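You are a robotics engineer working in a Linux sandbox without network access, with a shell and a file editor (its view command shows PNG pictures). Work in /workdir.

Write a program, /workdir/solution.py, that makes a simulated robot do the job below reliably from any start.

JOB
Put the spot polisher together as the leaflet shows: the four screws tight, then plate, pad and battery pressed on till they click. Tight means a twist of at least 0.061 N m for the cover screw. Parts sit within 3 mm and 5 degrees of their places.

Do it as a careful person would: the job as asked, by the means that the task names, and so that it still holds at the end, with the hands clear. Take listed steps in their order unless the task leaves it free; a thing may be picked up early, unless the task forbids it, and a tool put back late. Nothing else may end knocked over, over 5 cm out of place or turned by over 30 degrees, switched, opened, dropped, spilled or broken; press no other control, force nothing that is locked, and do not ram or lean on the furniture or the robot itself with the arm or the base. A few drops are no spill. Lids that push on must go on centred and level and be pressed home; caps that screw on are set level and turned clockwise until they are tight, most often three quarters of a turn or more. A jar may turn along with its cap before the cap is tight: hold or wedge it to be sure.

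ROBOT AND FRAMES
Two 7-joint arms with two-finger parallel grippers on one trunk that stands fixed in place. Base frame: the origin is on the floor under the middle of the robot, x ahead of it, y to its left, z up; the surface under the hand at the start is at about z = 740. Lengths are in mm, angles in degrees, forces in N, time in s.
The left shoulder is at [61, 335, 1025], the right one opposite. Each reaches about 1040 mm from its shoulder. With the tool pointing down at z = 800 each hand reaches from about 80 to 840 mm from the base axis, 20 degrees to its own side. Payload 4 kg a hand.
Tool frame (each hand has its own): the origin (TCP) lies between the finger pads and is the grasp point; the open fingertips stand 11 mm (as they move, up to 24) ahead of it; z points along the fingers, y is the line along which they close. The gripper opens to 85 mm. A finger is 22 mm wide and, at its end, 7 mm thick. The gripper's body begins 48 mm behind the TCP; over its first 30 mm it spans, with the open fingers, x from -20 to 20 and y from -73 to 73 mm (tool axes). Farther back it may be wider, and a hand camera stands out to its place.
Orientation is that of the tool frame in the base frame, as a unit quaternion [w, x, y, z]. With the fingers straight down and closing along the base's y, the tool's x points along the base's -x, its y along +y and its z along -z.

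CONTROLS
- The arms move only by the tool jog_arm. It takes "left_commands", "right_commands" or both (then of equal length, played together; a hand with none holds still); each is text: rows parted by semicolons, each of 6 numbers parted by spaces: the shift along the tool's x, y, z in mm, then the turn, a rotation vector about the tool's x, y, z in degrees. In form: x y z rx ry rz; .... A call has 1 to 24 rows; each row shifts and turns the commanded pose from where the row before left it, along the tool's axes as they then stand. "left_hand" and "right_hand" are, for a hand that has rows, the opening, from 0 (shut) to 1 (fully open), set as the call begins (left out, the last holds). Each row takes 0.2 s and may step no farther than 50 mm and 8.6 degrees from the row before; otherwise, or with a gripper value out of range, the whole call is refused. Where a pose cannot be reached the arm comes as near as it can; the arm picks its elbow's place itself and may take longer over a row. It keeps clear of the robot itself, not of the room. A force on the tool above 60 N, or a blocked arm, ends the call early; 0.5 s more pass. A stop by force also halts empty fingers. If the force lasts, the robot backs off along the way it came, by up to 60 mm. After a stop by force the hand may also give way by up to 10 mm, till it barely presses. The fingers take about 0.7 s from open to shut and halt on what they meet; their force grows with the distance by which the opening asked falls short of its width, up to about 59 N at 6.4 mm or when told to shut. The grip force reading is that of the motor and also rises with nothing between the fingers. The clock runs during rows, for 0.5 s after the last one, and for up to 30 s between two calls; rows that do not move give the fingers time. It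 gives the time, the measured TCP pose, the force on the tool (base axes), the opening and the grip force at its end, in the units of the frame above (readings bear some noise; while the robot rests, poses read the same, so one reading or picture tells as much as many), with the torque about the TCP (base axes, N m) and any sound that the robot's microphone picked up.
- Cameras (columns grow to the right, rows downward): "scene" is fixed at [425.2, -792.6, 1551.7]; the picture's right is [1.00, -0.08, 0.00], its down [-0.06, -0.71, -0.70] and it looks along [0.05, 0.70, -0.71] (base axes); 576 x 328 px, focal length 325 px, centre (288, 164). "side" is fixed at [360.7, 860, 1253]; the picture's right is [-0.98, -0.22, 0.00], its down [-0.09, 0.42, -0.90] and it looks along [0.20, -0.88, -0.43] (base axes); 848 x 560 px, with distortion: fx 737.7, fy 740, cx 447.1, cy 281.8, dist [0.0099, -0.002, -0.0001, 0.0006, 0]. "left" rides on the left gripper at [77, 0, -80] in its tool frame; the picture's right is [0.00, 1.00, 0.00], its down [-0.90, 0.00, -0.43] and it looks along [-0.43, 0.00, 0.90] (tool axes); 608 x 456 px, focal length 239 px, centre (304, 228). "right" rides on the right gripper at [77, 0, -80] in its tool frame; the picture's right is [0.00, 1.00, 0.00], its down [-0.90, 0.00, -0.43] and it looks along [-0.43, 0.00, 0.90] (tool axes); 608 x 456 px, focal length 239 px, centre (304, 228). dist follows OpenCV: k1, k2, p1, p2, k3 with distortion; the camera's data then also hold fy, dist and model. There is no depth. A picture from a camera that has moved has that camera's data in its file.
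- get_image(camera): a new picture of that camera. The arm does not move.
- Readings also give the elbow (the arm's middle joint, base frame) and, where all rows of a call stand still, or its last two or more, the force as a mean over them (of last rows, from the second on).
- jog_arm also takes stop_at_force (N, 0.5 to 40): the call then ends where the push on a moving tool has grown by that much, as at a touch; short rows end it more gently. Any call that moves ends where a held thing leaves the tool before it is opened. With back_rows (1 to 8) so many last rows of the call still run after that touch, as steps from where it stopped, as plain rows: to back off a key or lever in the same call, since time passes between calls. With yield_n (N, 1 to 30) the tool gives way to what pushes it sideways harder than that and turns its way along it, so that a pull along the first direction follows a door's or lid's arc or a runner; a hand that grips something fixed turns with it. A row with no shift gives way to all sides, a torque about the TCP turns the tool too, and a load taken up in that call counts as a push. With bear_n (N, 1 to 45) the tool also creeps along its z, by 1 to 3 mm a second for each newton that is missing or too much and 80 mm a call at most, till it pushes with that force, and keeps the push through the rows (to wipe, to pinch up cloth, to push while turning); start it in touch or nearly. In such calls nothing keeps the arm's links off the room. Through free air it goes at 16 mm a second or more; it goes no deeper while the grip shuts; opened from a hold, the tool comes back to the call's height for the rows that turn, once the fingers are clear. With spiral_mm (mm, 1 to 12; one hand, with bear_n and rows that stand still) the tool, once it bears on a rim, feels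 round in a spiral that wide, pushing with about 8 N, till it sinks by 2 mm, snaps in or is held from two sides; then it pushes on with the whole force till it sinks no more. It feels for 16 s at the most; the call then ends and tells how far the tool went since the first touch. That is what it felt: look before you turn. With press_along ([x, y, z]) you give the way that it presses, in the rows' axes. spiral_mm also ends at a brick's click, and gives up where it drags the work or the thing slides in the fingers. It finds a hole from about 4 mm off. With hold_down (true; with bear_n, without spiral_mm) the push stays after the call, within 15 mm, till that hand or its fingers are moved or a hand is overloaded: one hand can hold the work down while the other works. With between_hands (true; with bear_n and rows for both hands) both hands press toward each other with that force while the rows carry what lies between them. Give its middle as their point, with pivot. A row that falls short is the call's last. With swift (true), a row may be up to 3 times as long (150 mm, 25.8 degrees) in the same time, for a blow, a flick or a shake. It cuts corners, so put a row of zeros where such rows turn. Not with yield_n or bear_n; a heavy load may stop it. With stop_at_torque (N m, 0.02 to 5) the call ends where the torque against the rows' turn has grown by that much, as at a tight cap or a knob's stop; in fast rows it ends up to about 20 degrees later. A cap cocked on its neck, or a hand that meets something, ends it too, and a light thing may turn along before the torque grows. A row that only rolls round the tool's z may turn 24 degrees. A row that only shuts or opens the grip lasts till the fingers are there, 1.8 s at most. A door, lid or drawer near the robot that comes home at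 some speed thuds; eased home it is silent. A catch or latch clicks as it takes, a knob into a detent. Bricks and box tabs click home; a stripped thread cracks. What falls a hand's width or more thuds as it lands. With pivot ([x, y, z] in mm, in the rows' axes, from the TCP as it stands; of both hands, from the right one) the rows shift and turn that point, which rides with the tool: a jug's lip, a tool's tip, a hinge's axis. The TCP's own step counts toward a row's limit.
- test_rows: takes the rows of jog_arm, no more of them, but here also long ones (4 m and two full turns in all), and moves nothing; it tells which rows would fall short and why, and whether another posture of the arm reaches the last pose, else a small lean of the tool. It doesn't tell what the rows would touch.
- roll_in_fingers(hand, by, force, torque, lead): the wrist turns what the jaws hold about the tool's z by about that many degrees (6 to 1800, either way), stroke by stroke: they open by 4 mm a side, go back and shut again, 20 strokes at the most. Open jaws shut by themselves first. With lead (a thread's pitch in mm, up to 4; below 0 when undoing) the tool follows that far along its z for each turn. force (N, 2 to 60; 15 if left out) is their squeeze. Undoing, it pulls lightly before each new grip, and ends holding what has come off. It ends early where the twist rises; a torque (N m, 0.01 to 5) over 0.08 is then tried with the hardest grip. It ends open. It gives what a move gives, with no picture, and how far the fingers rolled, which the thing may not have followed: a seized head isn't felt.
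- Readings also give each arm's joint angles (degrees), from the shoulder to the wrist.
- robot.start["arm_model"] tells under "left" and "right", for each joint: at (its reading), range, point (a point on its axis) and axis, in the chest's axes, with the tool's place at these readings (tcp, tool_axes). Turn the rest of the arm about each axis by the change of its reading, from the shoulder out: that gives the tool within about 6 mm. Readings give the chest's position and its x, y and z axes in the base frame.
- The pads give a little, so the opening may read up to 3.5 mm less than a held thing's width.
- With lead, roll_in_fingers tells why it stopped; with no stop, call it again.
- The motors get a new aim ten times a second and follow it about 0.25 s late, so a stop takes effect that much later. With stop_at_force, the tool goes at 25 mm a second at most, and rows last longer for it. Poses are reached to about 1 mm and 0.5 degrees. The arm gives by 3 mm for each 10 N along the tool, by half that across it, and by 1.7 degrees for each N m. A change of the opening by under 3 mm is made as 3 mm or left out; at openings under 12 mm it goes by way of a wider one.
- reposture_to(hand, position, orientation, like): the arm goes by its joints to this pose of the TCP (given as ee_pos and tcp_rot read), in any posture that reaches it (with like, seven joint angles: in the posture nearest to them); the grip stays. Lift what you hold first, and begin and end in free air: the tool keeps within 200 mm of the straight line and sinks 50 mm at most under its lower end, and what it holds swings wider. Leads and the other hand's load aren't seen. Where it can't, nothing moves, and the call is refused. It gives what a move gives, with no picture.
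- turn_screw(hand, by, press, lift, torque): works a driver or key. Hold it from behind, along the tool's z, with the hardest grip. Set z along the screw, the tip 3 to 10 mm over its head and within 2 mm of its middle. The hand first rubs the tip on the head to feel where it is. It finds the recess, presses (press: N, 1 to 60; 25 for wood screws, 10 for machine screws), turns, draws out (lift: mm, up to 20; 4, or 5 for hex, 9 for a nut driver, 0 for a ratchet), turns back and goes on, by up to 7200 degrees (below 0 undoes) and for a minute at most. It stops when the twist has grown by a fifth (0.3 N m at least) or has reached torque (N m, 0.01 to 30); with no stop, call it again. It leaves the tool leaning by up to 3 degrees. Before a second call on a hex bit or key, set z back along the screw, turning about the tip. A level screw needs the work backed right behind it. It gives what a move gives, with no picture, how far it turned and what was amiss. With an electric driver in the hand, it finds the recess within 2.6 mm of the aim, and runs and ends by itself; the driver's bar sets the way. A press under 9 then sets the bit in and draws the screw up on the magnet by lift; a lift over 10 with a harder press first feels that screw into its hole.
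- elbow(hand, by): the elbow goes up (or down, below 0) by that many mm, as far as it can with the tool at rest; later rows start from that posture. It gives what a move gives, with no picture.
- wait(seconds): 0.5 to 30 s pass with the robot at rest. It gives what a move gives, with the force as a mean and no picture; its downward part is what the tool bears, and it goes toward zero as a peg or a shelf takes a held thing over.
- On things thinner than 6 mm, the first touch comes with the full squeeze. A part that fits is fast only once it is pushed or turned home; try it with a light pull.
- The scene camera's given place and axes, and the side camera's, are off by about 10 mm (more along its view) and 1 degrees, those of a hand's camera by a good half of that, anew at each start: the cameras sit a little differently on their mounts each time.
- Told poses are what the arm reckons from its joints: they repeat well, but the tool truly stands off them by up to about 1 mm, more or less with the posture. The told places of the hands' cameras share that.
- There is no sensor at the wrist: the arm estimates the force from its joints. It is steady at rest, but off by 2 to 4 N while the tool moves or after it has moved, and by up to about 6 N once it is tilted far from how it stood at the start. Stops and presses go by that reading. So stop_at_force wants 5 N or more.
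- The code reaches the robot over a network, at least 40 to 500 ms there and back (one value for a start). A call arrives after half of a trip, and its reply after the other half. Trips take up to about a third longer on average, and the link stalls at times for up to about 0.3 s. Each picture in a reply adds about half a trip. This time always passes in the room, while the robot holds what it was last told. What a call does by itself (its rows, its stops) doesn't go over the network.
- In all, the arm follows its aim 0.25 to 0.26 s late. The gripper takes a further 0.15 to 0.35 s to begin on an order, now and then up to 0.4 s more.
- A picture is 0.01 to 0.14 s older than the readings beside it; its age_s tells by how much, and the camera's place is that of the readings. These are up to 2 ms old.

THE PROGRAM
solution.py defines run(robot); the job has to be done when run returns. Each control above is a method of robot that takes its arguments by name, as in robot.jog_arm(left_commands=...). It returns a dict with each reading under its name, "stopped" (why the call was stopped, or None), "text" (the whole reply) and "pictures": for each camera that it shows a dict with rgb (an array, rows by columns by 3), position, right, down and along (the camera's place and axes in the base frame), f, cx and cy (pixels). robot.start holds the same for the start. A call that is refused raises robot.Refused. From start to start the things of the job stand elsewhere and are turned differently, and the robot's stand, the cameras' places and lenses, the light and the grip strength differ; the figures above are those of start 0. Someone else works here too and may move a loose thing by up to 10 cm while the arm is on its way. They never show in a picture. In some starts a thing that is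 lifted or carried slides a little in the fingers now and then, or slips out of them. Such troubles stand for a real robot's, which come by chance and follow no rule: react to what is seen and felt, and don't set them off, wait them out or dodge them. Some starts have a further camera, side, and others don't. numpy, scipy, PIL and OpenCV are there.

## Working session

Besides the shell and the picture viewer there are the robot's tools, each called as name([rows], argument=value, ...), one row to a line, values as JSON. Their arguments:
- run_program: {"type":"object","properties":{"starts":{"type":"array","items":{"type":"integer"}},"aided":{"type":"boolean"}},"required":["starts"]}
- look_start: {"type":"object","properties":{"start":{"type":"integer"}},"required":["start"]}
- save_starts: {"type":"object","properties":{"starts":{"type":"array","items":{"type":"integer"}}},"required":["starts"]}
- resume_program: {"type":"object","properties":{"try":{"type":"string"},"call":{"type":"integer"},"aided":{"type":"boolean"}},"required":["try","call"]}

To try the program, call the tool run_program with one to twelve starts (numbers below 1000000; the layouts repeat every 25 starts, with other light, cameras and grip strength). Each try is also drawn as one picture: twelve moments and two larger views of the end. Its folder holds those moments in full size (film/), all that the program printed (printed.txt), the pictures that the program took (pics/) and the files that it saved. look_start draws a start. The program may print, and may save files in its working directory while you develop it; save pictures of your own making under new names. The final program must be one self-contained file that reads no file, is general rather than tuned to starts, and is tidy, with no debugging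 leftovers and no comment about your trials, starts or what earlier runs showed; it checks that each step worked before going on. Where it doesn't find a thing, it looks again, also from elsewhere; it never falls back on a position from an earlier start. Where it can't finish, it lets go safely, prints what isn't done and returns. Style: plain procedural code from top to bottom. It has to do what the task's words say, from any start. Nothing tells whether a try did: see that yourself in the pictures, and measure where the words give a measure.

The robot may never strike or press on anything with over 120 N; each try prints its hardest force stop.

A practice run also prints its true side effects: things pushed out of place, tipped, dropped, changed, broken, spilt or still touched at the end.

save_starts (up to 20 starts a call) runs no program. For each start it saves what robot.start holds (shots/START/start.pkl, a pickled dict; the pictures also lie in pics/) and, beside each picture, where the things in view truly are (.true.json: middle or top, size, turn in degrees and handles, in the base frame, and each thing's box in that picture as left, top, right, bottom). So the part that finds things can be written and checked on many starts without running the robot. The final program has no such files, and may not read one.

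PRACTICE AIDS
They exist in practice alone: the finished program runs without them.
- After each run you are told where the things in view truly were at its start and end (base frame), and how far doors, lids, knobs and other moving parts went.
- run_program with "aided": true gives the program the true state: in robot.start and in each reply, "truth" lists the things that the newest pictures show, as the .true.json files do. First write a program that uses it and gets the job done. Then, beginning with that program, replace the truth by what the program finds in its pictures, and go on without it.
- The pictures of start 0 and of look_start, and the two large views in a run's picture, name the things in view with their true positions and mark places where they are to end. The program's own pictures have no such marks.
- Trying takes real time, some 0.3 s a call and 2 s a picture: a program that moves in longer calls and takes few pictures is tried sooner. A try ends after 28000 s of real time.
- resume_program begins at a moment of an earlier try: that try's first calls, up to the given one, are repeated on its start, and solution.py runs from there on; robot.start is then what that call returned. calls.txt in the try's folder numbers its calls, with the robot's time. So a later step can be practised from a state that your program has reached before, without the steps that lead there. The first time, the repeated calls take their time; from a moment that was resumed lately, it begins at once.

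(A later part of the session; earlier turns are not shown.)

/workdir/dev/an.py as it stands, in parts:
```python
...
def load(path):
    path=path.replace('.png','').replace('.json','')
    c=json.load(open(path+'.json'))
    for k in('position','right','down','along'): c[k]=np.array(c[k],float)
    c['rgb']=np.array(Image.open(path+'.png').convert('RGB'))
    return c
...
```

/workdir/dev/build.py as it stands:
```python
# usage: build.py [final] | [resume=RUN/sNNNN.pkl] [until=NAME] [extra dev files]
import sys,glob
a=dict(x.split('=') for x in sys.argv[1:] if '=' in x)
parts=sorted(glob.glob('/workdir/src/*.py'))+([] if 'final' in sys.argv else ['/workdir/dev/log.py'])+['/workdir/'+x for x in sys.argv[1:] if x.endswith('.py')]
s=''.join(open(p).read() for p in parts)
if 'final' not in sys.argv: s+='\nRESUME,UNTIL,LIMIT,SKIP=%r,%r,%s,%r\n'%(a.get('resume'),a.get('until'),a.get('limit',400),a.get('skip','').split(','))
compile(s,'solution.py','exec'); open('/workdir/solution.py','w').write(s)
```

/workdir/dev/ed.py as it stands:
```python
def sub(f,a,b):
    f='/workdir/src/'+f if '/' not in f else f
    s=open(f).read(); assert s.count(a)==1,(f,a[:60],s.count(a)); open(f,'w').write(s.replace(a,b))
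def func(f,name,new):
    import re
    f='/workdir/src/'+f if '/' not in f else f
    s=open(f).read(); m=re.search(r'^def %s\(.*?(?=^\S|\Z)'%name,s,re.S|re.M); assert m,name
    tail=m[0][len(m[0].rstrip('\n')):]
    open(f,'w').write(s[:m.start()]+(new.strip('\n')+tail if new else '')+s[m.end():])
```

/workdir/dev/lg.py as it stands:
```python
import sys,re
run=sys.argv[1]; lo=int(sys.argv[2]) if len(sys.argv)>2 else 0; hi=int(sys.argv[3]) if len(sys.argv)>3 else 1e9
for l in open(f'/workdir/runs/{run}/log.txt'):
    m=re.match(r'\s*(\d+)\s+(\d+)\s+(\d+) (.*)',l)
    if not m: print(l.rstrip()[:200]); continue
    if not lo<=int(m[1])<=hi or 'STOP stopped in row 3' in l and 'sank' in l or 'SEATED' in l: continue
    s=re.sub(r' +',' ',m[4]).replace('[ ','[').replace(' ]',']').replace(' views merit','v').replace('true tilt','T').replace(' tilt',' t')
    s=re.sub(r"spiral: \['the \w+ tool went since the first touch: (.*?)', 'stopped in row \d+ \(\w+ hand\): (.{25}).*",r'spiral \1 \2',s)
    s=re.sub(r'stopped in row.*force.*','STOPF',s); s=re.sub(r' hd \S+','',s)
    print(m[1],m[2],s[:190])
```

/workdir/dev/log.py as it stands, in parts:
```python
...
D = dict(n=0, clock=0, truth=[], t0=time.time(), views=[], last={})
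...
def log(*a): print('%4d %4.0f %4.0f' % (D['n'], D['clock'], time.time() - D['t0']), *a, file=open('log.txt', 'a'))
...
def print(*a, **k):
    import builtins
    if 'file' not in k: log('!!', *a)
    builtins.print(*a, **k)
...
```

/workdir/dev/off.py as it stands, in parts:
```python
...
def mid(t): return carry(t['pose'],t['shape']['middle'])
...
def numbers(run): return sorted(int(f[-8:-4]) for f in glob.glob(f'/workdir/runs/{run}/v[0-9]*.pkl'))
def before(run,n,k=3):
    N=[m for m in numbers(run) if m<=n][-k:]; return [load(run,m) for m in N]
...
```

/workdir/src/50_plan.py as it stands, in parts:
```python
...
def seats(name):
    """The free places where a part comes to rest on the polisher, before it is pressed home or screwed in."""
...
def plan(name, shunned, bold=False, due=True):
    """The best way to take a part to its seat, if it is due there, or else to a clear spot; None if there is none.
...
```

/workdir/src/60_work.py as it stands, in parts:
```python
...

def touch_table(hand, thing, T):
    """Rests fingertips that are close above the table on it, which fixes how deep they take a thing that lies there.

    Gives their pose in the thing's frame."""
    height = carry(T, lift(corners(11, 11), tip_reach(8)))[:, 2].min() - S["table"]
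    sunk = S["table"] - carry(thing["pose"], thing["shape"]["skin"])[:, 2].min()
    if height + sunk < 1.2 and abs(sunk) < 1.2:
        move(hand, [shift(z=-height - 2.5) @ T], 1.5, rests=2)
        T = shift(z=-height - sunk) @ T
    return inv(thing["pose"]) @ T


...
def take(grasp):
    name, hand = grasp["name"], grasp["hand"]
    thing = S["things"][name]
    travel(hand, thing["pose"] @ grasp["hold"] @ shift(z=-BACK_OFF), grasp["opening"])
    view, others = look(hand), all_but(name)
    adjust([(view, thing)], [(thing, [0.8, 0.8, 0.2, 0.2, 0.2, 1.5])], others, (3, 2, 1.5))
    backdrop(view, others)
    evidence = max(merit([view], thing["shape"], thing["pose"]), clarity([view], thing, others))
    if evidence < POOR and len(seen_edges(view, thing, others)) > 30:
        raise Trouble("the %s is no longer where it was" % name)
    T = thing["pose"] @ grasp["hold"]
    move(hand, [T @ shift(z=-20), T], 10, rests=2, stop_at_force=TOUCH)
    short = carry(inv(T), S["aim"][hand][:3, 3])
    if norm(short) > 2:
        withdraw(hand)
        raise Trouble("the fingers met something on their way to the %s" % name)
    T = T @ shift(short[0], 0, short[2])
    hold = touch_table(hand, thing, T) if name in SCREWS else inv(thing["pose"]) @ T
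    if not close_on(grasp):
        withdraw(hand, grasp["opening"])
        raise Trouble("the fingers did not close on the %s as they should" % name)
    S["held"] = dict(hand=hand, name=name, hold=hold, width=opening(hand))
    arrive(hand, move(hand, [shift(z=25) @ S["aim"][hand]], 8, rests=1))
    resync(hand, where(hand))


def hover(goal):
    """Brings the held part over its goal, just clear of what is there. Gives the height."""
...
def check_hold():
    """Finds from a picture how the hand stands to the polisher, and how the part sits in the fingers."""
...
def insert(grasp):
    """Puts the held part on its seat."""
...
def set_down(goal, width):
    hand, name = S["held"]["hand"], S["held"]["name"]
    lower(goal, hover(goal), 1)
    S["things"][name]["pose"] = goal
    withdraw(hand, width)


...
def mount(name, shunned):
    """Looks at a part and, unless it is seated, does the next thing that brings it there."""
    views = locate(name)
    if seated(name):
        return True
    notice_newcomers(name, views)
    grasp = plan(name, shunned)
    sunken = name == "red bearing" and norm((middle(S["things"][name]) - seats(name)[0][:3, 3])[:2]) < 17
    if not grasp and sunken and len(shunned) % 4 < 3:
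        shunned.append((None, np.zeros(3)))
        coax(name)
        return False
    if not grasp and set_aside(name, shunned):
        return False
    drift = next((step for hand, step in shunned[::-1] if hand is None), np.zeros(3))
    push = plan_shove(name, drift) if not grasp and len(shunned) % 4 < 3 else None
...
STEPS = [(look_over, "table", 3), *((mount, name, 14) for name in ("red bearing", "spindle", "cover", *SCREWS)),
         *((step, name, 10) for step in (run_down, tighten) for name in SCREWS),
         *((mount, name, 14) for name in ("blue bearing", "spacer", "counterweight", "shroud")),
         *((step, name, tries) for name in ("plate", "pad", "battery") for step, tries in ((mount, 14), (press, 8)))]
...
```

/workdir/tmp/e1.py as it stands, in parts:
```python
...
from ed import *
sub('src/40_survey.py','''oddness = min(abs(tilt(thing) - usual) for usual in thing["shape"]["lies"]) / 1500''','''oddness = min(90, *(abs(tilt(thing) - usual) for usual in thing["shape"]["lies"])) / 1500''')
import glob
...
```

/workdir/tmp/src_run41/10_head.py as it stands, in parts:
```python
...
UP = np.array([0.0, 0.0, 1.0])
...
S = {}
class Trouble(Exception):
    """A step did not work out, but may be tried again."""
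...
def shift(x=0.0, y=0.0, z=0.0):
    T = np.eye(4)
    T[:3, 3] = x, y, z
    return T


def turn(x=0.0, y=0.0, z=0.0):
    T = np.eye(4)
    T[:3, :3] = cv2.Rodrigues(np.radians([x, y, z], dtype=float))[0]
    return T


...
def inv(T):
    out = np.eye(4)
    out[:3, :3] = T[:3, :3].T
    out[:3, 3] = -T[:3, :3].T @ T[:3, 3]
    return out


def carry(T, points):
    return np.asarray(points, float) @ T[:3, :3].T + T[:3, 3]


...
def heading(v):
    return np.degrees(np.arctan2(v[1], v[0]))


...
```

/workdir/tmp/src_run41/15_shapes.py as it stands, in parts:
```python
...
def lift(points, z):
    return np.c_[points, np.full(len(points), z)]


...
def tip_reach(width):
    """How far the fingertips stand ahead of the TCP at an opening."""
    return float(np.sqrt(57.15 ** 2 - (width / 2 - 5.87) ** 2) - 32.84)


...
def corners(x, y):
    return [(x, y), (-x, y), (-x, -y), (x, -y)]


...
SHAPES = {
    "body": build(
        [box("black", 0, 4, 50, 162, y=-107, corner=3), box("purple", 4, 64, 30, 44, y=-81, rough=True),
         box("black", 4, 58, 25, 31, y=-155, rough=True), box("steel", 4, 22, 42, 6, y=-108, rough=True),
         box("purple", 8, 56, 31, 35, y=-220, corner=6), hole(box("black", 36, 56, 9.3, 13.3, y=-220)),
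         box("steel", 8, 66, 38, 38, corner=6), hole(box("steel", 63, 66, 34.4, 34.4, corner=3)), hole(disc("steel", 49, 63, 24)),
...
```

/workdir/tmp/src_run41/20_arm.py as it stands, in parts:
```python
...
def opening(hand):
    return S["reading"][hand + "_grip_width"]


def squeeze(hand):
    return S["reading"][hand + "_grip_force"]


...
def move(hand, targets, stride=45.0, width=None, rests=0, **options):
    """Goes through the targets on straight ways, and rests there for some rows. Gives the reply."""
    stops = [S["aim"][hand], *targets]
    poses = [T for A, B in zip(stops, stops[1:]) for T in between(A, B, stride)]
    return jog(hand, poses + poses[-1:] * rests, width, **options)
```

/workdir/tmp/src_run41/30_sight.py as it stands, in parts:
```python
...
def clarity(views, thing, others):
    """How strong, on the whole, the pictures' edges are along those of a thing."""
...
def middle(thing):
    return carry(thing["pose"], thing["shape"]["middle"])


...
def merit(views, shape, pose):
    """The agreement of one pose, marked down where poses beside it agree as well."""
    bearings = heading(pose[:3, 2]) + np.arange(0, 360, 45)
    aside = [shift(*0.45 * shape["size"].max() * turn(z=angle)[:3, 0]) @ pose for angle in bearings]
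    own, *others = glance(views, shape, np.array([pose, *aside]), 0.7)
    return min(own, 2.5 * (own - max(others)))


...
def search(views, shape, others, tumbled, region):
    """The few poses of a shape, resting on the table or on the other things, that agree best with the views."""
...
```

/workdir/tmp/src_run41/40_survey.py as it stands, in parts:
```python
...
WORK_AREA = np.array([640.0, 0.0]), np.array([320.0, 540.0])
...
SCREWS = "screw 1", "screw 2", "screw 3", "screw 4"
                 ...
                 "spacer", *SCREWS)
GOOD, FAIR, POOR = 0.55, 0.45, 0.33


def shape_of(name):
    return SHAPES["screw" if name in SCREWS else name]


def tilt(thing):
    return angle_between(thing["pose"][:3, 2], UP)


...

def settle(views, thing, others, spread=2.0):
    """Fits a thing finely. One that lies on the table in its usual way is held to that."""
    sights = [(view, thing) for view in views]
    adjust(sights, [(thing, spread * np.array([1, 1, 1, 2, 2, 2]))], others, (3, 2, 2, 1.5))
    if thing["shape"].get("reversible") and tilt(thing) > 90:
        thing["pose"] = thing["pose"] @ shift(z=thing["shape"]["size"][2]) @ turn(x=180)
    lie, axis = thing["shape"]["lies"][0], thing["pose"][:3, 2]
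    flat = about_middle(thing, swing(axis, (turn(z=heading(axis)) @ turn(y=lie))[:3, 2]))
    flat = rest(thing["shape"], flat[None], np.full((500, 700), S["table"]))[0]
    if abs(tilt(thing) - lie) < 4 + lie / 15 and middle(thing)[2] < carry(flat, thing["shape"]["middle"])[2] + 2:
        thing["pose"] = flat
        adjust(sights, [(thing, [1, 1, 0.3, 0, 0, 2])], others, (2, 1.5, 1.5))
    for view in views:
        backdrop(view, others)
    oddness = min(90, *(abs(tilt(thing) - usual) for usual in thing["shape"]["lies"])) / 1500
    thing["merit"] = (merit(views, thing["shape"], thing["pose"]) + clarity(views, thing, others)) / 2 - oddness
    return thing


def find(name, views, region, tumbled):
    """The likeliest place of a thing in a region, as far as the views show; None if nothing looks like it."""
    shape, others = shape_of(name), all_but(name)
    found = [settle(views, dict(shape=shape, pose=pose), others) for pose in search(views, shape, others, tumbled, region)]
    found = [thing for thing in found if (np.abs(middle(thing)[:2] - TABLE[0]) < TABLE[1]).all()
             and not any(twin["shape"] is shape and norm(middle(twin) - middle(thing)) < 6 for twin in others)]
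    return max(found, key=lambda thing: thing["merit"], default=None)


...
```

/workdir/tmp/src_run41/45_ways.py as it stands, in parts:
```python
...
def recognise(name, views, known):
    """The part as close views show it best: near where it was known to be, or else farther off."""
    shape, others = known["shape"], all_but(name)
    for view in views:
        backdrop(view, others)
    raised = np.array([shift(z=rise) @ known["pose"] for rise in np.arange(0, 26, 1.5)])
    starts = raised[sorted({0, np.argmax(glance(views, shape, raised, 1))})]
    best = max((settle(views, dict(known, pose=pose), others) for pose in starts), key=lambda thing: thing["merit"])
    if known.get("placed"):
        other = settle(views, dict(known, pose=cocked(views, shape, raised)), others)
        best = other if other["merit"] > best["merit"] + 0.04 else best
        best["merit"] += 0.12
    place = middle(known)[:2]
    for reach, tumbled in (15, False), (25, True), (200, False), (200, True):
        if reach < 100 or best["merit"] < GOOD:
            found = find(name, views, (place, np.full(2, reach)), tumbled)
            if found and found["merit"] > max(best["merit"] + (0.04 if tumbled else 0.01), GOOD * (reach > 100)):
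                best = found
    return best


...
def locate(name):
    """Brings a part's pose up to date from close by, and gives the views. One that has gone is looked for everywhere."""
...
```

```bash
cd /workdir && cat > tmp/e.py <<'E'
import sys; sys.path.insert(0,'dev')
from ed import *
sub('src/40_survey.py','''def settle(views, thing, others, spread=2.0):
''','''def pocket():
    """The middle of the mouth of the block's pocket."""
    return carry(S["things"]["block"]["pose"], (0, -35, 22))


def pocketed(thing):
    """Whether a thing is a screw that stands in the block's pocket: it shows poorly there, and only its head sticks out."""
    return thing["shape"] is SHAPES["screw"] and (np.abs(middle(thing) - pocket() + 8 * UP) < (10, 14, 3.5)).all()


def settle(views, thing, others, spread=2.0):
''')
sub('src/40_survey.py','''    thing["merit"] = (merit(views, thing["shape"], thing["pose"]) + clarity(views, thing, others)) / 2 - oddness
''','''    agreement = (merit(views, thing["shape"], thing["pose"]) + clarity(views, thing, others)) / 2
    thing["merit"] = agreement - oddness + ALLOWANCE * pocketed(thing)
''')
sub('src/40_survey.py','''    found = [settle(views, dict(shape=shape, pose=pose), others) for pose in search(views, shape, others, tumbled, region)]
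''','''    regions = [region] + [(pocket()[:2], np.full(2, 14.0))] * (name in SCREWS and region[1].min() > 100)
    found = [settle(views, dict(shape=shape, pose=pose), others)
             for area in regions for pose in search(views, shape, others, tumbled, area)]
''')
sub('src/40_survey.py','GOOD, FAIR, POOR = 0.55, 0.45, 0.33\n','GOOD, FAIR, POOR = 0.55, 0.45, 0.33\nALLOWANCE = 0.12  # added to the merit of a part that is sunk into something\n')
sub('src/45_ways.py','best["merit"] += 0.12','best["merit"] += ALLOWANCE')
func('src/60_work.py','touch_table','''def touch_table(hand, thing, T):
    """Rests fingertips that are close above the table, or the block, on it, which fixes how deep they take a screw there.

    Gives their pose in the screw's frame."""
    height = carry(T, lift(corners(11, 11), tip_reach(8)))[:, 2].min() - (pocket()[2] if pocketed(thing) else S["table"])
    sunk = S["table"] + 3 * pocketed(thing) - carry(thing["pose"], thing["shape"]["skin"])[:, 2].min()
    if height + sunk < 1.2 and abs(sunk) < 1.2 or pocketed(thing):
        move(hand, [shift(z=-height - 2.5) @ T], 1.5, rests=2)
        T = shift(z=-height - sunk) @ T
    return inv(thing["pose"]) @ T
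''')
sub('src/60_work.py','''    if evidence < POOR and len''','''    if evidence + ALLOWANCE * pocketed(thing) < POOR and len''')
sub('src/60_work.py','''    grasp = plan(name, shunned)
    sunken =''','''    grasp = plan(name, shunned, bold=pocketed(S["things"][name]))
    sunken =''')
E
python3 tmp/e.py; sed -n 1,22p src/60_work.py | tail -12
cat > tmp/v.py <<'E'
exec(open('dev/off.py').read())
def trial(run,n,k=3,region=WORK_AREA):
    V=before(run,n,k); S['things'].pop('screw 4',None)
    spot=pocket(); out=[]; t=time.time()
    for tumbled in (False,True):
        x=find('screw 4',V,region,tumbled)
        out.append('%.2f %s t%.0f'%(x['merit'],np.round(mid(x)-spot),tilt(x)) if x else '-')
    print(run,n,out,'%.0fs'%(time.time()-t),flush=True)
trial('045_start155',28,12); trial('045_start172',28,12)
for n in 293,618,727: trial('045_start155',n)
R=(np.array([0.,0]),np.array([101.,101]))
for r in '151 128 156 146 149 166'.split(): trial('045_start'+r,28,12,R)
for r in '145 148 133 135 140 142 143 144'.split(): trial('042_start'+r,28,12,R)
E
python3 tmp/v.py
```

```text
    if width is not None:
        S["held"] = None
        stay(hand, width)
    move(hand, [S["aim"][hand] @ shift(z=-BACK_OFF)], 12, rests=2)
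    resync(hand, where(hand))


def touch_table(hand, thing, T):
    """Rests fingertips that are close above the table, or the block, on it, which fixes how deep they take a screw there.

    Gives their pose in the screw's frame."""
    height = carry(T, lift(corners(11, 11), tip_reach(8)))[:, 2].min() - (pocket()[2] if pocketed(thing) else S["table"])Traceback (most recent call last):
  File "/workdir/tmp/v.py", line 9, in <module>
    trial('045_start155',28,12); trial('045_start172',28,12)
    ~~~~~^^^^^^^^^^^^^^^^^^^^^^
  File "/workdir/tmp/v.py", line 4, in trial
    spot=pocket(); out=[]; t=time.time()
  File "/workdir/src/40_survey.py", line 34, in pocket
    return carry(S["things"]["block"]["pose"], (0, -35, 22))
                 ~~~~~~~~~~~^^^^^^^^^
KeyError: 'block'
```

```bash
cd /workdir && python3 - <<'E'
s=open('tmp/v.py').read()
s=s.replace("V=before(run,n,k); S['things'].pop('screw 4',None)","""V=before(run,n,k)
    if n==28:
        d=pickle.load(open(f'runs/{run}/s0028.pkl','rb')); S.update(lens=d['lens'],table=d['table']); S['things']={k:dict(shape=shape_of(k),pose=p) for k,p in d['things'].items()}
    if region is WORK_AREA: S['things'].pop('screw 4',None)""")
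open('tmp/v.py','w').write(s)
E
python3 tmp/v.py
```

```text
Traceback (most recent call last):
  File "/workdir/tmp/v.py", line 12, in <module>
    trial('045_start155',28,12); trial('045_start172',28,12)
    ~~~~~^^^^^^^^^^^^^^^^^^^^^^
  File "/workdir/tmp/v.py", line 9, in trial
    x=find('screw 4',V,region,tumbled)
  File "/workdir/src/40_survey.py", line 65, in find
    regions = [region] + [(pocket()[:2], np.full(2, 14.0))] * (name in SCREWS and region[1].min() > 100)
                         ~~~~~~~~~~~~~~~~~~~~~~~~~~~~~~~~~~~^~~~~~~~~~~~~~~~~~~~~~~~~~~~~~~~~~~~~~~~~~~~
TypeError: can't multiply sequence by non-int of type 'numpy.bool'
```

```bash
cd /workdir && python3 - <<'E'
import sys; sys.path.insert(0,'dev')
from ed import *
sub('src/40_survey.py','''[region] + [(pocket()[:2], np.full(2, 14.0))] * (name in SCREWS and region[1].min() > 100)''','''[region, (pocket()[:2], np.full(2, 14.0))] if name in SCREWS and region[1].min() > 100 else [region]''')
E
python3 tmp/v.py
```

```text
045_start155 28 ['0.54 [ 3.  8. -7.] t3', '0.48 [ 2.  0. -8.] t30'] 7s
045_start172 28 ['0.55 [-5.  3. -8.] t3', '0.50 [-7.  3. -7.] t12'] 5s
045_start155 293 ['0.68 [ 3.  7. -8.] t3', '0.63 [ 3.  7. -8.] t4'] 3s
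045_start155 618 ['0.55 [ 6.  9. -8.] t4', '0.57 [ 3.  9. -7.] t17'] 3s
045_start155 727 ['0.55 [ 6. 11. -8.] t3', '0.55 [ 5.  9. -8.] t10'] 3s
045_start151 28 ['-', '-'] 3s
045_start128 28 ['-', '-'] 3s
045_start156 28 ['-', '-'] 3s
045_start146 28 ['-', '-'] 3s
045_start149 28 ['-', '-'] 3s
045_start166 28 ['-', '-'] 3s
042_start145 28 ['-', '-'] 3s
042_start148 28 ['-', '-'] 3s
042_start133 28 ['-', '-'] 3s
042_start135 28 ['-', '-'] 3s
042_start140 28 ['-', '-'] 3s
042_start142 28 ['-', '-'] 3s
042_start143 28 ['-', '-'] 3s
042_start144 28 ['-', '-'] 3s
```

```bash
cd /workdir && cat > tmp/x_pocket.py <<'E'

def fish(_, notes):
    name = next((n for n in SCREWS if n in S['things'] and pocketed(S['things'][n])), 'screw 4')
    log('  fishing', name, name in S['things'] and pocketed(S['things'][name]))
    locate(name)
    thing = S['things'][name]
    g = plan(name, [], bold=pocketed(thing))
    if not g or not pocketed(thing): raise Trouble('no plan or not pocketed')
    take(g); hand = g['hand']
    goal = seats(name)[0] @ shift(z=10); goal[:3, :3] = g['goal'][:3, :3]
    hover(goal); check_hold()
    D['k'] = D.get('k', 0) + 1
    rng = np.random.default_rng(D['k'] + int(opening(hand) * 1000 + squeeze(hand) * 10))
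    P = shift(*pocket() + (rng.uniform(-5, 5), rng.uniform(-8, 8), -17)) @ turn(z=heading(goal[:3, 0])) @ turn(x=rng.choice([0, 8, -8]))
    set_down(P, 20)
    return True
STEPS[:] = [STEPS[0]] + [(fish, 'screw 4', 3)] * 3
E
python3 dev/build.py limit=300 tmp/x_pocket.py
```

```text
(no output)
```

run_program(starts=[155,172,130,147], aided=true)

```text
start 155: the program ran to its end; ended at 250 s after 76 calls; force stops 1, the hardest at 60 N; side effects: none; picture: runs/046_start155/film.png
truly, at the start (base frame, mm): small red bearing middle [522.0, 374.0, 746.0], turned 161.0 degrees; spindle gear middle [453.0, -355.0, 755.0], turned -72.0 degrees; gear cover middle [534.0, 220.0, 751.0], turned 18.0 degrees; large blue bearing middle [690.0, -42.0, 747.0], turned 18.0 degrees; spindle spacer middle [771.0, -38.0, 744.0], turned -20.0 degrees; brass counterweight middle [432.0, 0.0, 746.0], turned 9.0 degrees; head shroud middle [718.0, 138.0, 761.0], turned -141.0 degrees; cover screw middle [387.0, -184.0, 743.0], turned 155.0 degrees; cover screw middle [799.0, -304.0, 743.0], turned -51.0 degrees; cover screw middle [411.0, -66.0, 743.0], turned -104.0 degrees; backing plate middle [642.0, -257.0, 755.0], turned 130.0 degrees; spot pad middle [709.0, 325.0, 751.0], turned -5.0 degrees; slim battery pack middle [756.0, -408.0, 769.0], turned -151.0 degrees; tee hex key middle [605.0, -345.0, 797.0], turned -90.0 degrees
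truly, at the end (base frame, mm): small red bearing middle [522.0, 374.0, 746.0], turned 161.0 degrees; spindle gear middle [453.0, -355.0, 755.0], turned -72.0 degrees; gear cover middle [534.0, 220.0, 751.0], turned 18.0 degrees; large blue bearing middle [690.0, -42.0, 747.0], turned 18.0 degrees; spindle spacer middle [771.0, -38.0, 744.0], turned -20.0 degrees; brass counterweight middle [432.0, 0.0, 746.0], turned 9.0 degrees; head shroud middle [718.0, 138.0, 761.0], turned -141.0 degrees; cover screw middle [387.0, -184.0, 743.0], turned 155.0 degrees; cover screw middle [799.0, -304.0, 743.0], turned -51.0 degrees; cover screw middle [411.0, -66.0, 743.0], turned -104.0 degrees; backing plate middle [642.0, -257.0, 755.0], turned 130.0 degrees; spot pad middle [709.0, 325.0, 751.0], turned -5.0 degrees; slim battery pack middle [756.0, -408.0, 769.0], turned -151.0 degrees; tee hex key middle [605.0, -345.0, 797.0], turned -90.0 degrees
the screw 4 slipped out; trying again
no plan or not pocketed; trying again
no plan or not pocketed; trying again
Stopped: the work on the screw 4 does not check out. Not done: fish screw 4, fish screw 4, fish screw 4.

start 172: the program ran to its end; ended at 186 s after 70 calls; force stops 0; side effects: none; picture: runs/046_start172/film.png
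truly, at the start (base frame, mm): small red bearing middle [759.0, 133.0, 746.0], turned 58.0 degrees; spindle gear middle [796.0, 12.0, 780.0], turned -54.0 degrees; gear cover middle [676.0, 131.0, 751.0], turned -160.0 degrees; large blue bearing middle [476.0, 16.0, 747.0], turned -90.0 degrees; spindle spacer middle [805.0, -202.0, 744.0], turned 175.0 degrees; brass counterweight middle [529.0, 204.0, 746.0], turned 64.0 degrees; head shroud middle [599.0, 296.0, 761.0], turned 54.0 degrees; cover screw middle [737.0, -14.0, 743.0], turned -2.0 degrees; cover screw middle [810.0, -272.0, 743.0], turned 18.0 degrees; cover screw middle [706.0, -341.0, 754.0], turned -151.0 degrees; cover screw middle [760.0, -185.0, 743.0], turned 17.0 degrees; backing plate middle [695.0, -82.0, 755.0], turned 149.0 degrees; spot pad middle [456.0, -139.0, 751.0], turned -8.0 degrees; slim battery pack middle [580.0, -495.0, 769.0], turned -78.0 degrees; tee hex key middle [605.0, -395.0, 797.0], turned -90.0 degrees
truly, at the end (base frame, mm): small red bearing middle [759.0, 133.0, 746.0], turned 58.0 degrees; spindle gear middle [796.0, 12.0, 780.0], turned -54.0 degrees; gear cover middle [676.0, 131.0, 751.0], turned -160.0 degrees; large blue bearing middle [476.0, 16.0, 747.0], turned -90.0 degrees; spindle spacer middle [805.0, -202.0, 744.0], turned 175.0 degrees; brass counterweight middle [529.0, 204.0, 746.0], turned 64.0 degrees; head shroud middle [599.0, 296.0, 761.0], turned 54.0 degrees; cover screw middle [737.0, -14.0, 743.0], turned -2.0 degrees; cover screw middle [810.0, -272.0, 743.0], turned 18.0 degrees; cover screw middle [634.0, -21.0, 748.0], turned 31.0 degrees; cover screw middle [760.0, -185.0, 743.0], turned 17.0 degrees; backing plate middle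 [695.0, -82.0, 755.0], turned 149.0 degrees; spot pad middle [456.0, -139.0, 751.0], turned -8.0 degrees; slim battery pack middle [580.0, -495.0, 769.0], turned -78.0 degrees; tee hex key middle [605.0, -395.0, 797.0], turned -90.0 degrees
the screw 4 slipped out; trying again
no plan or not pocketed; trying again
no plan or not pocketed; trying again
Stopped: the work on the screw 4 does not check out. Not done: fish screw 4, fish screw 4, fish screw 4.

start 130: the program ran to its end; ended at 452 s after 229 calls; force stops 0; side effects: none; picture: runs/046_start130/film.png
truly, at the start (base frame, mm): small red bearing middle [522.0, 374.0, 746.0], turned 161.0 degrees; spindle gear middle [453.0, -355.0, 755.0], turned -72.0 degrees; gear cover middle [534.0, 220.0, 751.0], turned 18.0 degrees; large blue bearing middle [690.0, -42.0, 747.0], turned 18.0 degrees; spindle spacer middle [771.0, -37.0, 744.0], turned -20.0 degrees; brass counterweight middle [432.0, 0.0, 746.0], turned 9.0 degrees; head shroud middle [718.0, 138.0, 761.0], turned -141.0 degrees; cover screw middle [387.0, -184.0, 743.0], turned 155.0 degrees; cover screw middle [799.0, -304.0, 743.0], turned -51.0 degrees; cover screw middle [712.0, -288.0, 754.0], turned 125.0 degrees; cover screw middle [411.0, -66.0, 743.0], turned -104.0 degrees; backing plate middle [642.0, -257.0, 755.0], turned 130.0 degrees; spot pad middle [709.0, 325.0, 751.0], turned -5.0 degrees; slim battery pack middle [756.0, -408.0, 769.0], turned -151.0 degrees; tee hex key middle [605.0, -345.0, 797.0], turned -90.0 degrees
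truly, at the end (base frame, mm): small red bearing middle [522.0, 374.0, 746.0], turned 161.0 degrees; spindle gear middle [453.0, -355.0, 755.0], turned -72.0 degrees; gear cover middle [534.0, 220.0, 751.0], turned 18.0 degrees; large blue bearing middle [690.0, -42.0, 747.0], turned 18.0 degrees; spindle spacer middle [771.0, -37.0, 744.0], turned -20.0 degrees; brass counterweight middle [432.0, 0.0, 746.0], turned 9.0 degrees; head shroud middle [718.0, 138.0, 761.0], turned -141.0 degrees; cover screw middle [387.0, -184.0, 743.0], turned 155.0 degrees; cover screw middle [799.0, -304.0, 743.0], turned -51.0 degrees; cover screw middle [708.0, -293.0, 746.0], turned 147.0 degrees; cover screw middle [411.0, -66.0, 743.0], turned -104.0 degrees; backing plate middle [642.0, -257.0, 755.0], turned 130.0 degrees; spot pad middle [709.0, 325.0, 751.0], turned -5.0 degrees; slim battery pack middle [756.0, -408.0, 769.0], turned -151.0 degrees; tee hex key middle [605.0, -345.0, 797.0], turned -90.0 degrees
Stopped: dev timeout. Not done: fish screw 4, fish screw 4.

start 147: the program ran to its end; ended at 268 s after 107 calls; force stops 0; side effects: none; picture: runs/046_start147/film.png
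truly, at the start (base frame, mm): small red bearing middle [759.0, 133.0, 746.0], turned 58.0 degrees; spindle gear middle [796.0, 12.0, 780.0], turned -54.0 degrees; gear cover middle [676.0, 131.0, 751.0], turned -160.0 degrees; large blue bearing middle [476.0, 16.0, 747.0], turned -90.0 degrees; spindle spacer middle [805.0, -202.0, 744.0], turned 175.0 degrees; brass counterweight middle [529.0, 204.0, 746.0], turned 64.0 degrees; head shroud middle [599.0, 296.0, 761.0], turned 54.0 degrees; cover screw middle [737.0, -14.0, 743.0], turned -2.0 degrees; cover screw middle [810.0, -272.0, 743.0], turned 18.0 degrees; cover screw middle [706.0, -341.0, 754.0], turned -151.0 degrees; cover screw middle [760.0, -185.0, 743.0], turned 17.0 degrees; backing plate middle [695.0, -82.0, 755.0], turned 149.0 degrees; spot pad middle [456.0, -139.0, 751.0], turned -8.0 degrees; slim battery pack middle [580.0, -495.0, 769.0], turned -78.0 degrees; tee hex key middle [605.0, -395.0, 797.0], turned -90.0 degrees
truly, at the end (base frame, mm): small red bearing middle [759.0, 133.0, 746.0], turned 58.0 degrees; spindle gear middle [796.0, 12.0, 780.0], turned -54.0 degrees; gear cover middle [676.0, 131.0, 751.0], turned -160.0 degrees; large blue bearing middle [476.0, 16.0, 747.0], turned -90.0 degrees; spindle spacer middle [805.0, -202.0, 744.0], turned 175.0 degrees; brass counterweight middle [529.0, 204.0, 746.0], turned 64.0 degrees; head shroud middle [599.0, 296.0, 761.0], turned 54.0 degrees; cover screw middle [737.0, -14.0, 743.0], turned -2.0 degrees; cover screw middle [810.0, -272.0, 743.0], turned 18.0 degrees; cover screw middle [706.0, -356.0, 755.0], turned -161.0 degrees; cover screw middle [760.0, -185.0, 743.0], turned 17.0 degrees; backing plate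 middle [695.0, -82.0, 755.0], turned 149.0 degrees; spot pad middle [456.0, -139.0, 751.0], turned -8.0 degrees; slim battery pack middle [580.0, -495.0, 769.0], turned -78.0 degrees; tee hex key middle [605.0, -395.0, 797.0], turned -90.0 degrees
The spot polisher is assembled.
```

```bash
cd /workdir; for r in 155 172 130 147; do python3 dev/lg.py 046_start$r | grep -v -e "==" -e "lower from" | cut -c1-175; done
```

```text
28 57 stock table 739.3 H [580.1 89.6 739.3] missing [] 0.82 0.77 0.75 0.74 0.79 0.75 0.75 0.78 0.50 0.82 0.72 0.70 0.69 0.50 79s
28 57  fishing screw 4 True
36 101  seen screw 4 3v 0.64 [712.1 -288.6 753.6] t 3.6 yaw 84.2 | err [0.1 -0.6 -0.4] T 0 yaw 125.0 1s
36 101  plan screw 4 right w8 pitch0 lean4 x-5.0 d1.0 o20/20 c8.8 [553.1 62.6 799.3] 8s
41 121  touch planned -0.0 found [-0.1 0.1 -0.7] F [-1.9, 1.1, 3.5] offset [-0. 0.1 0.3]
42 123  STOP STOPF
43 125  took merit 0.54 w 7.1 g 51.1 short [0. -0. -0.] offset [-0. 0.1 0.3]
46 132  hold slid [0.4 -0. 0.2] [0. -0. 0.1] w 7.1 g 50.7 offset [-0.1 0.1 -0.2] [606.1 116.3 828.6] t 0.0 yaw 119.8 | err [1.1 0.3 -1.4] T 4 yaw -179.0
47 137  STOP stopped in row 21 (right hand): the held thing left the tool; the commanded pose is now the measured one
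47 137 !! the screw 4 slipped out; trying again
47 137  fishing screw 4 False
56 154  seen screw 4 3v 0.58 [717. -192.8 765.3] t 84.1 yaw 52.0 | err [1. 0.2 0.3] T 84 yaw 134.0 1s
65 170  seen screw 4 3v 0.59 [716.9 -192.6 765.1] t 82.2 yaw 51.5 | err [0.9 0.4 0.1] T 84 yaw 134.0 1s
65 170  plan screw 4 right STAGE w8 pitch80 lean2 x5.0 d2.0 o28/20 c14.0 [449.8 114.3 742.1] 39s
65 170 !! no plan or not pocketed; trying again
65 170  fishing screw 4 False
73 211  seen screw 4 3v 0.59 [716.8 -193. 765.3] t 83.0 yaw 53.6 | err [0.8 0. 0.3] T 84 yaw 134.0 1s
73 211  plan screw 4 right STAGE w8 pitch80 lean3 x5.0 d2.0 o28/20 c14.1 [449.8 114.3 742.1] 38s
73 211 !! no plan or not pocketed; trying again
73 211 !! Stopped: the work on the screw 4 does not check out. Not done: fish screw 4, fish screw 4, fish screw 4.
28 55 stock table 739.9 H [580.5 39.9 739.9] missing [] 0.86 0.79 0.74 0.83 0.77 0.77 0.81 0.78 0.77 0.84 0.73 0.71 0.69 0.53 67s
28 55  fishing screw 4 True
34 95  seen screw 4 3v 0.69 [706.5 -341.3 754.3] t 2.2 yaw 6.2 | err [0.5 -0.3 0.3] T 0 yaw -151.0 1s
34 95  plan screw 4 right w8 pitch0 lean2 x0.0 d1.0 o28/20 c9.1 [607.6 12.9 799.9] 9s
39 116  touch planned -0.0 found [1.3 -0.1 -0.8] F [-2.0, -0.6, 4.7] offset [0.2 -0.1 0.3]
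41 119  took merit 0.40 w 8.0 g 41.7 short [-0. 0. -0.] offset [0.2 -0.1 0.3]
44 126  hold slid [-0.8 0. -0.2] [-0. -0.5 -0.] w 8.0 g 41.4 offset [0.5 -0.1 0.6] [607.6 66.3 830.6] t 0.9 yaw -179.8 | err [0.6 0.3 -0.4] T 2 yaw 23.0
45 131  STOP stopped in row 15 (right hand): the held thing left the tool; the commanded pose is now the measured one
45 131 !! the screw 4 slipped out; trying again
45 131  fishing screw 4 False
53 143  seen screw 4 3v 0.67 [634.1 -21.1 747.4] t 58.0 yaw -72.5 | err [0.1 -0.1 -0.6] T 56 yaw 31.0 1s
61 156  seen screw 4 3v 0.68 [634. -20.9 748.] t 55.5 yaw -71.5 | err [-0. 0.1 0.] T 56 yaw 31.0 1s
61 156  plan screw 4 right w8 pitch-60 lean13 x-5.0 d3.0 o14/20 c8.6 [607.6 12.9 801.9] 4s
61 156 !! no plan or not pocketed; trying again
61 156  fishing screw 4 False
68 172  seen screw 4 3v 0.64 [634. -20.9 748.1] t 53.6 yaw 2.9 | err [-0. 0.1 0.1] T 56 yaw 31.0 3s
68 172  plan screw 4 right w8 pitch-60 lean14 x-5.0 d3.0 o14/20 c8.4 [607.6 12.9 801.9] 8s
68 172 !! no plan or not pocketed; trying again
68 172 !! Stopped: the work on the screw 4 does not check out. Not done: fish screw 4, fish screw 4, fish screw 4.
28 49 stock table 740.6 H [580.2 90. 740.6] missing ['screw 4'] 0.81 0.76 0.70 0.72 0.77 0.74 0.71 0.68 0.58 0.79 0.68 0.64 0.64 92s
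28 49  fishing screw 4 False
36 90 stock table 740.6 H [580.2 90. 740.6] missing [] 0.68 1s
44 101  seen screw 4 3v 0.58 [712.2 -287.9 755.1] t 2.4 yaw 116.4 | err [0.2 0.1 1.1] T 0 yaw 125.0 1s
44 101  plan screw 4 right w8 pitch0 lean2 x0.0 d1.0 o28/20 c8.4 [553.2 63. 800.6] 9s
49 120  touch planned 0.1 found [0.4 0. -1.] F [-0.2, 0.1, 3.9] offset [-0.4 -0.1 0.4]
51 123  took merit 0.53 w 7.2 g 61.8 short [-0. 0. 0.1] offset [-0.4 -0.1 0.4]
54 129  hold slid [-0.4 -0.1 -0.1] [0. -0.4 0.] w 7.2 g 62.2 offset [0.1 -0.1 -0.4] [607.1 116.7 829.4] t 0.4 yaw 150.0 | err [0.1 -0.3 -0.6] T 3 yaw 177.0
59 141  fishing screw 4 True
68 155  seen screw 4 3v 0.30 [709.3 -293.5 747.1] t 98.4 yaw 127.1 | err [1.3 -0.5 1.1] T 84 yaw 147.0 4s
94 201 stock table 740.6 H [580.2 90. 740.6] missing ['screw 4'] 5s
102 218 stock table 740.6 H [580.2 90. 740.6] missing [] 0.49 4s
110 232  seen screw 4 3v 0.32 [625. -160.2 748.6] t 96.9 yaw 25.3 | err [-83. 132.8 2.6] T 84 yaw 147.0 4s
113 240 stock table 740.6 H [580.2 90. 740.6] missing ['screw 4'] 1s
122 254 stock table 740.6 H [580.2 90. 740.6] missing ['screw 4'] 2s
130 272 stock table 740.6 H [580.2 90. 740.6] missing ['screw 4'] 2s
137 284 stock table 740.6 H [580.2 90. 740.6] missing ['screw 4'] 2s
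145 297 stock table 740.6 H [580.2 90. 740.6] missing ['screw 4'] 2s
154 315 stock table 740.6 H [580.2 90. 740.6] missing ['screw 4'] 2s
180 359 stock table 740.6 H [580.2 90. 740.6] missing ['screw 4'] 8s
206 407 stock table 740.6 H [580.2 90. 740.6] missing ['screw 4'] 4s
214 423 stock table 740.6 H [580.2 90. 740.6] missing [] 0.48 4s
223 438  seen screw 4 3v 0.32 [624.6 -159.8 750.6] t 114.1 yaw 54.4 | err [-83.4 133.2 4.6] T 84 yaw 147.0 4s
223 438 stock table 740.6 H [580.2 90. 740.6] missing ['screw 4'] 0s
226 445 !! Stopped: dev timeout. Not done: fish screw 4, fish screw 4.
28 53 stock table 740.2 H [580. 39.4 740.2] missing ['screw 4'] 0.84 0.78 0.69 0.80 0.75 0.75 0.77 0.74 0.75 0.79 0.69 0.68 0.67 78s
28 53  fishing screw 4 False
34 94 stock table 740.2 H [580. 39.4 740.2] missing [] 0.60 1s
42 106  seen screw 4 3v 0.64 [705.6 -341.7 754.5] t 1.4 yaw -61.0 | err [-0.4 -0.7 0.5] T 0 yaw -151.0 1s
42 106  plan screw 4 right w8 pitch0 lean1 x0.0 d1.0 o28/20 c9.1 [553. 66.4 800.2] 8s
47 127  touch planned 0.1 found [0.5 0. -0.9] F [0.5, 0.2, 2.9] offset [-0.5 -0.1 -0.1]
49 130  took merit 0.27 w 7.2 g 51.3 short [-0. -0. 0.1] offset [-0.5 -0.1 -0.1]
51 136  hold slid [-0.1 -0.1 -0.] [0.1 0. 0.] w 7.2 g 51.8 offset [0.2 -0.2 0.3] [608.1 66.5 829.9] t 0.1 yaw 150.0 | err [-0.9 -1.5 -0.1] T 1 yaw 73.0
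56 148  fishing screw 4 True
65 161  seen screw 4 3v 0.62 [710. -346.4 754.4] t 2.0 yaw -55.6 | err [-1. -0.4 -0.6] T 0 yaw 75.0 1s
65 161  plan screw 4 right w8 pitch20 lean22 x-8.5 d2.0 o14/20 c8.4 [607. 66.4 800.2] 11s
70 182  touch planned -1.4 found [0. 0.1 -1.9] F [0.6, 1.1, 2.0] offset [-0.6 -0.3 0.]
72 185  took merit 0.53 w 7.7 g 52.0 short [0.5 0. -1.3] offset [-0.6 -0.3 0.]
75 191  hold slid [0.6 -0. 0.3] [-0. 0.3 -0.] w 7.7 g 52.3 offset [-0.1 -0.2 -0.3] [608.9 67.2 829.9] t 0.3 yaw -60.0 | err [-0.1 -0.8 -2.1] T 1 yaw 64.0
80 204  fishing screw 4 True
89 219  seen screw 4 3v 0.60 [715.6 -342.3 755.7] t 5.9 yaw 20.3 | err [-1.4 -0.3 0.7] T 7 yaw 57.0 1s
89 219  plan screw 4 right w8 pitch0 lean6 x0.0 d2.0 o14/20 c6.8 [553. 66.4 800.2] 11s
94 239  touch planned -1.9 found [0.8 -0.4 -2.8] F [0.6, 2.4, 1.2] offset [-0.3 0.2 0.6]
96 242  took merit 0.42 w 8.0 g 52.1 short [0. -0.2 -1.9] offset [-0.3 0.2 0.6]
99 249  hold slid [0.1 0.1 0.1] [-0. -0. 0.] w 8.0 g 51.6 offset [-0.2 -0.5 -0.3] [608.5 65.6 829.3] t 0.3 yaw 149.7 | err [0.5 0.6 -2.7] T 1 yaw -172.0
104 261 !! The spot polisher is assembled.
```

```bash
cd /workdir && grep -E "^(3[89]|4[0-7]) " runs/046_start155/jogs.txt | cut -c1-260; cat > tmp/v.py <<'E'
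exec(open('dev/off.py').read())
for run in '046_start155','046_start172','046_start130','046_start147':
  for n in numbers(run):
    d=pickle.load(open(f'runs/{run}/v{n:04d}.pkl','rb'))
    if n>28 and d['width']<30 and not d['held']:
        S['things']={k:dict(shape=shape_of(k),pose=p) for k,p in d['things'].items()}
        T=d['tool']@shift(z=35+24); print(run,n,'tip',T[:3,3]-pocket(),'y axis',T[:3,1],'z',T[:3,2],'screw head',carry(d['things']['screw 4'],(0,0,20.5))-pocket())
E
python3 tmp/v.py; grep -h "took" runs/04[0-5]*/log.txt | awk '$8<9 {print $8}' | sort | uniq -c
```

```text
38 right 13 [  9.5 -30.9  34.7  -0.2   3.4  65.9] {'right_hand': 0.2411764705882353} aim0 [ 720.8 -325.8  855.5] -> [ 713.6 -290.9  820.5] F [-0.8, 0.6, 0.2] w 20.4 0.1 J [ 6. 56.  7. 58. -8. 63. -5.] 
40 right 7 [ 0.4  0.4 35.  -0.   0.   0.1] {'stop_at_force': 9.0} aim0 [ 713.2 -290.3  820.9] -> [ 715.2 -289.8  785.9] F [-0.3, 0.4, 0.3] w 20.4 0.1 J [ 6. 59.  6. 59. -8. 59. -5.] 
41 right 4 [-0.1  0.1  2.1  0.   0.   0. ] {} aim0 [ 715.5 -289.9  786.1] -> [ 715.4 -289.8  785.4] F [-1.9, 1.1, 3.5] w 20.4 0.1 J [ 6. 59.  6. 59. -8. 59. -5.] 
42 right 1 [0. 0. 0. 0. 0. 0.] {'right_hand': 0.0} aim0 [ 715.5 -289.9  783.9] -> [ 716.3 -289.4  786. ] F [-0.4, -0.9, -0.2] w 7.1 51.2 J [ 6. 59.  6. 58. -8. 60. -5.] stopped in row 1 (right hand): the force on the tool passed its limit 
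43 right 5 [  1.3  -0.7 -25.    0.    0.    0. ] {} aim0 [ 716.3 -289.4  786. ] -> [ 716.2 -289.1  811.3] F [0.2, 0.6, -1.1] w 7.1 51.1 J [ 6. 57.  6. 58. -8. 62. -5.] 
44 right 24 [ -22.2 -414.6  -47.8   -0.7   -3.2  -36.2] {} aim0 [ 716.2 -289.2  811.2] -> [609.6 117.6 861.5] F [0.9, 0.8, 0.6] w 7.1 51.1 J [39. 69.  1. 22. -1. 89. -9.] 
45 right 2 [0. 0. 0. 0. 0. 0.] {} aim0 [611.5 119.1 861.1] -> [610.2 118.6 861.6] F [0.5, 1.2, 0.8] w 7.1 50.7 J [39. 70.  1. 21. -1. 90. -8.] 
47 right 24 [-107.1  411.9   54.8   -0.    -8.    -0.1] {} aim0 [610.1 118.6 861.1] -> [ 710.6 -251.6  829.7] F [-0.8, -1.1, 0.1] w 0.0 40.8 J [ 8. 65.  1. 36.  2. 85. 22.] stopped in row 21 (right hand): the held thing left the tool; the comm
046_start155 39 tip [6.42 6.85 0.68] y axis [-0.11 -0.99 -0.03] z [ 0.06  0.03 -1.  ] screw head [2.09 7.18 1.29]
046_start172 37 tip [-4.42  3.49 -0.1 ] y axis [ 0.59 -0.81  0.  ] z [-0.03 -0.03 -1.  ] screw head [-4.19  3.94  1.19]
046_start130 47 tip [2.09 7.59 0.22] y axis [-0.07 -1.   -0.01] z [ 0.04  0.01 -1.  ] screw head [2.21 7.1  1.49]
046_start147 45 tip [-5.23  3.93 -0.6 ] y axis [ 0.24 -0.97 -0.  ] z [ 0.02  0.01 -1.  ] screw head [-4.1   3.78  1.06]
046_start147 68 tip [7.87 3.96 2.19] y axis [ 0.56 -0.83 -0.  ] z [ 0.31  0.21 -0.93] screw head [ 0.33 -0.92  0.94]
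046_start147 92 tip [5.81 3.08 0.22] y axis [-0.99 -0.1  -0.1 ] z [ 0.11 -0.01 -0.99] screw head [5.78 3.08 2.08]
      1 4.1
      1 4.7
      1 7.2
      1 7.3
     18 7.9
     63 8.0
     44 8.1
     20 8.2
      2 8.4
      1 8.5
```

```bash
cd /workdir
python3 dev/build.py final; awk 'length>130' solution.py | wc -l; python3 -m pyflakes solution.py 2>&1 | head; rm -rf tmp/src_run47; cp -r src tmp/src_run47; cp solution.py tmp/final_run47.py; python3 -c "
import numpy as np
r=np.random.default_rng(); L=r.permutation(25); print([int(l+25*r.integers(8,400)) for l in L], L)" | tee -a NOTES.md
```

```text
0
python3.13: No module named pyflakes
[9908, 8720, 7480, 9319, 2134, 4143, 6122, 3001, 2541, 7182, 8329, 5556, 4552, 5721, 1023, 660, 7367, 1903, 7790, 9413, 4439, 8625, 9437, 6911, 2699] [ 8 20  5 19  9 18 22  1 16  7  4  6  2 21 23 10 17  3 15 13 14  0 12 11
 24]
```

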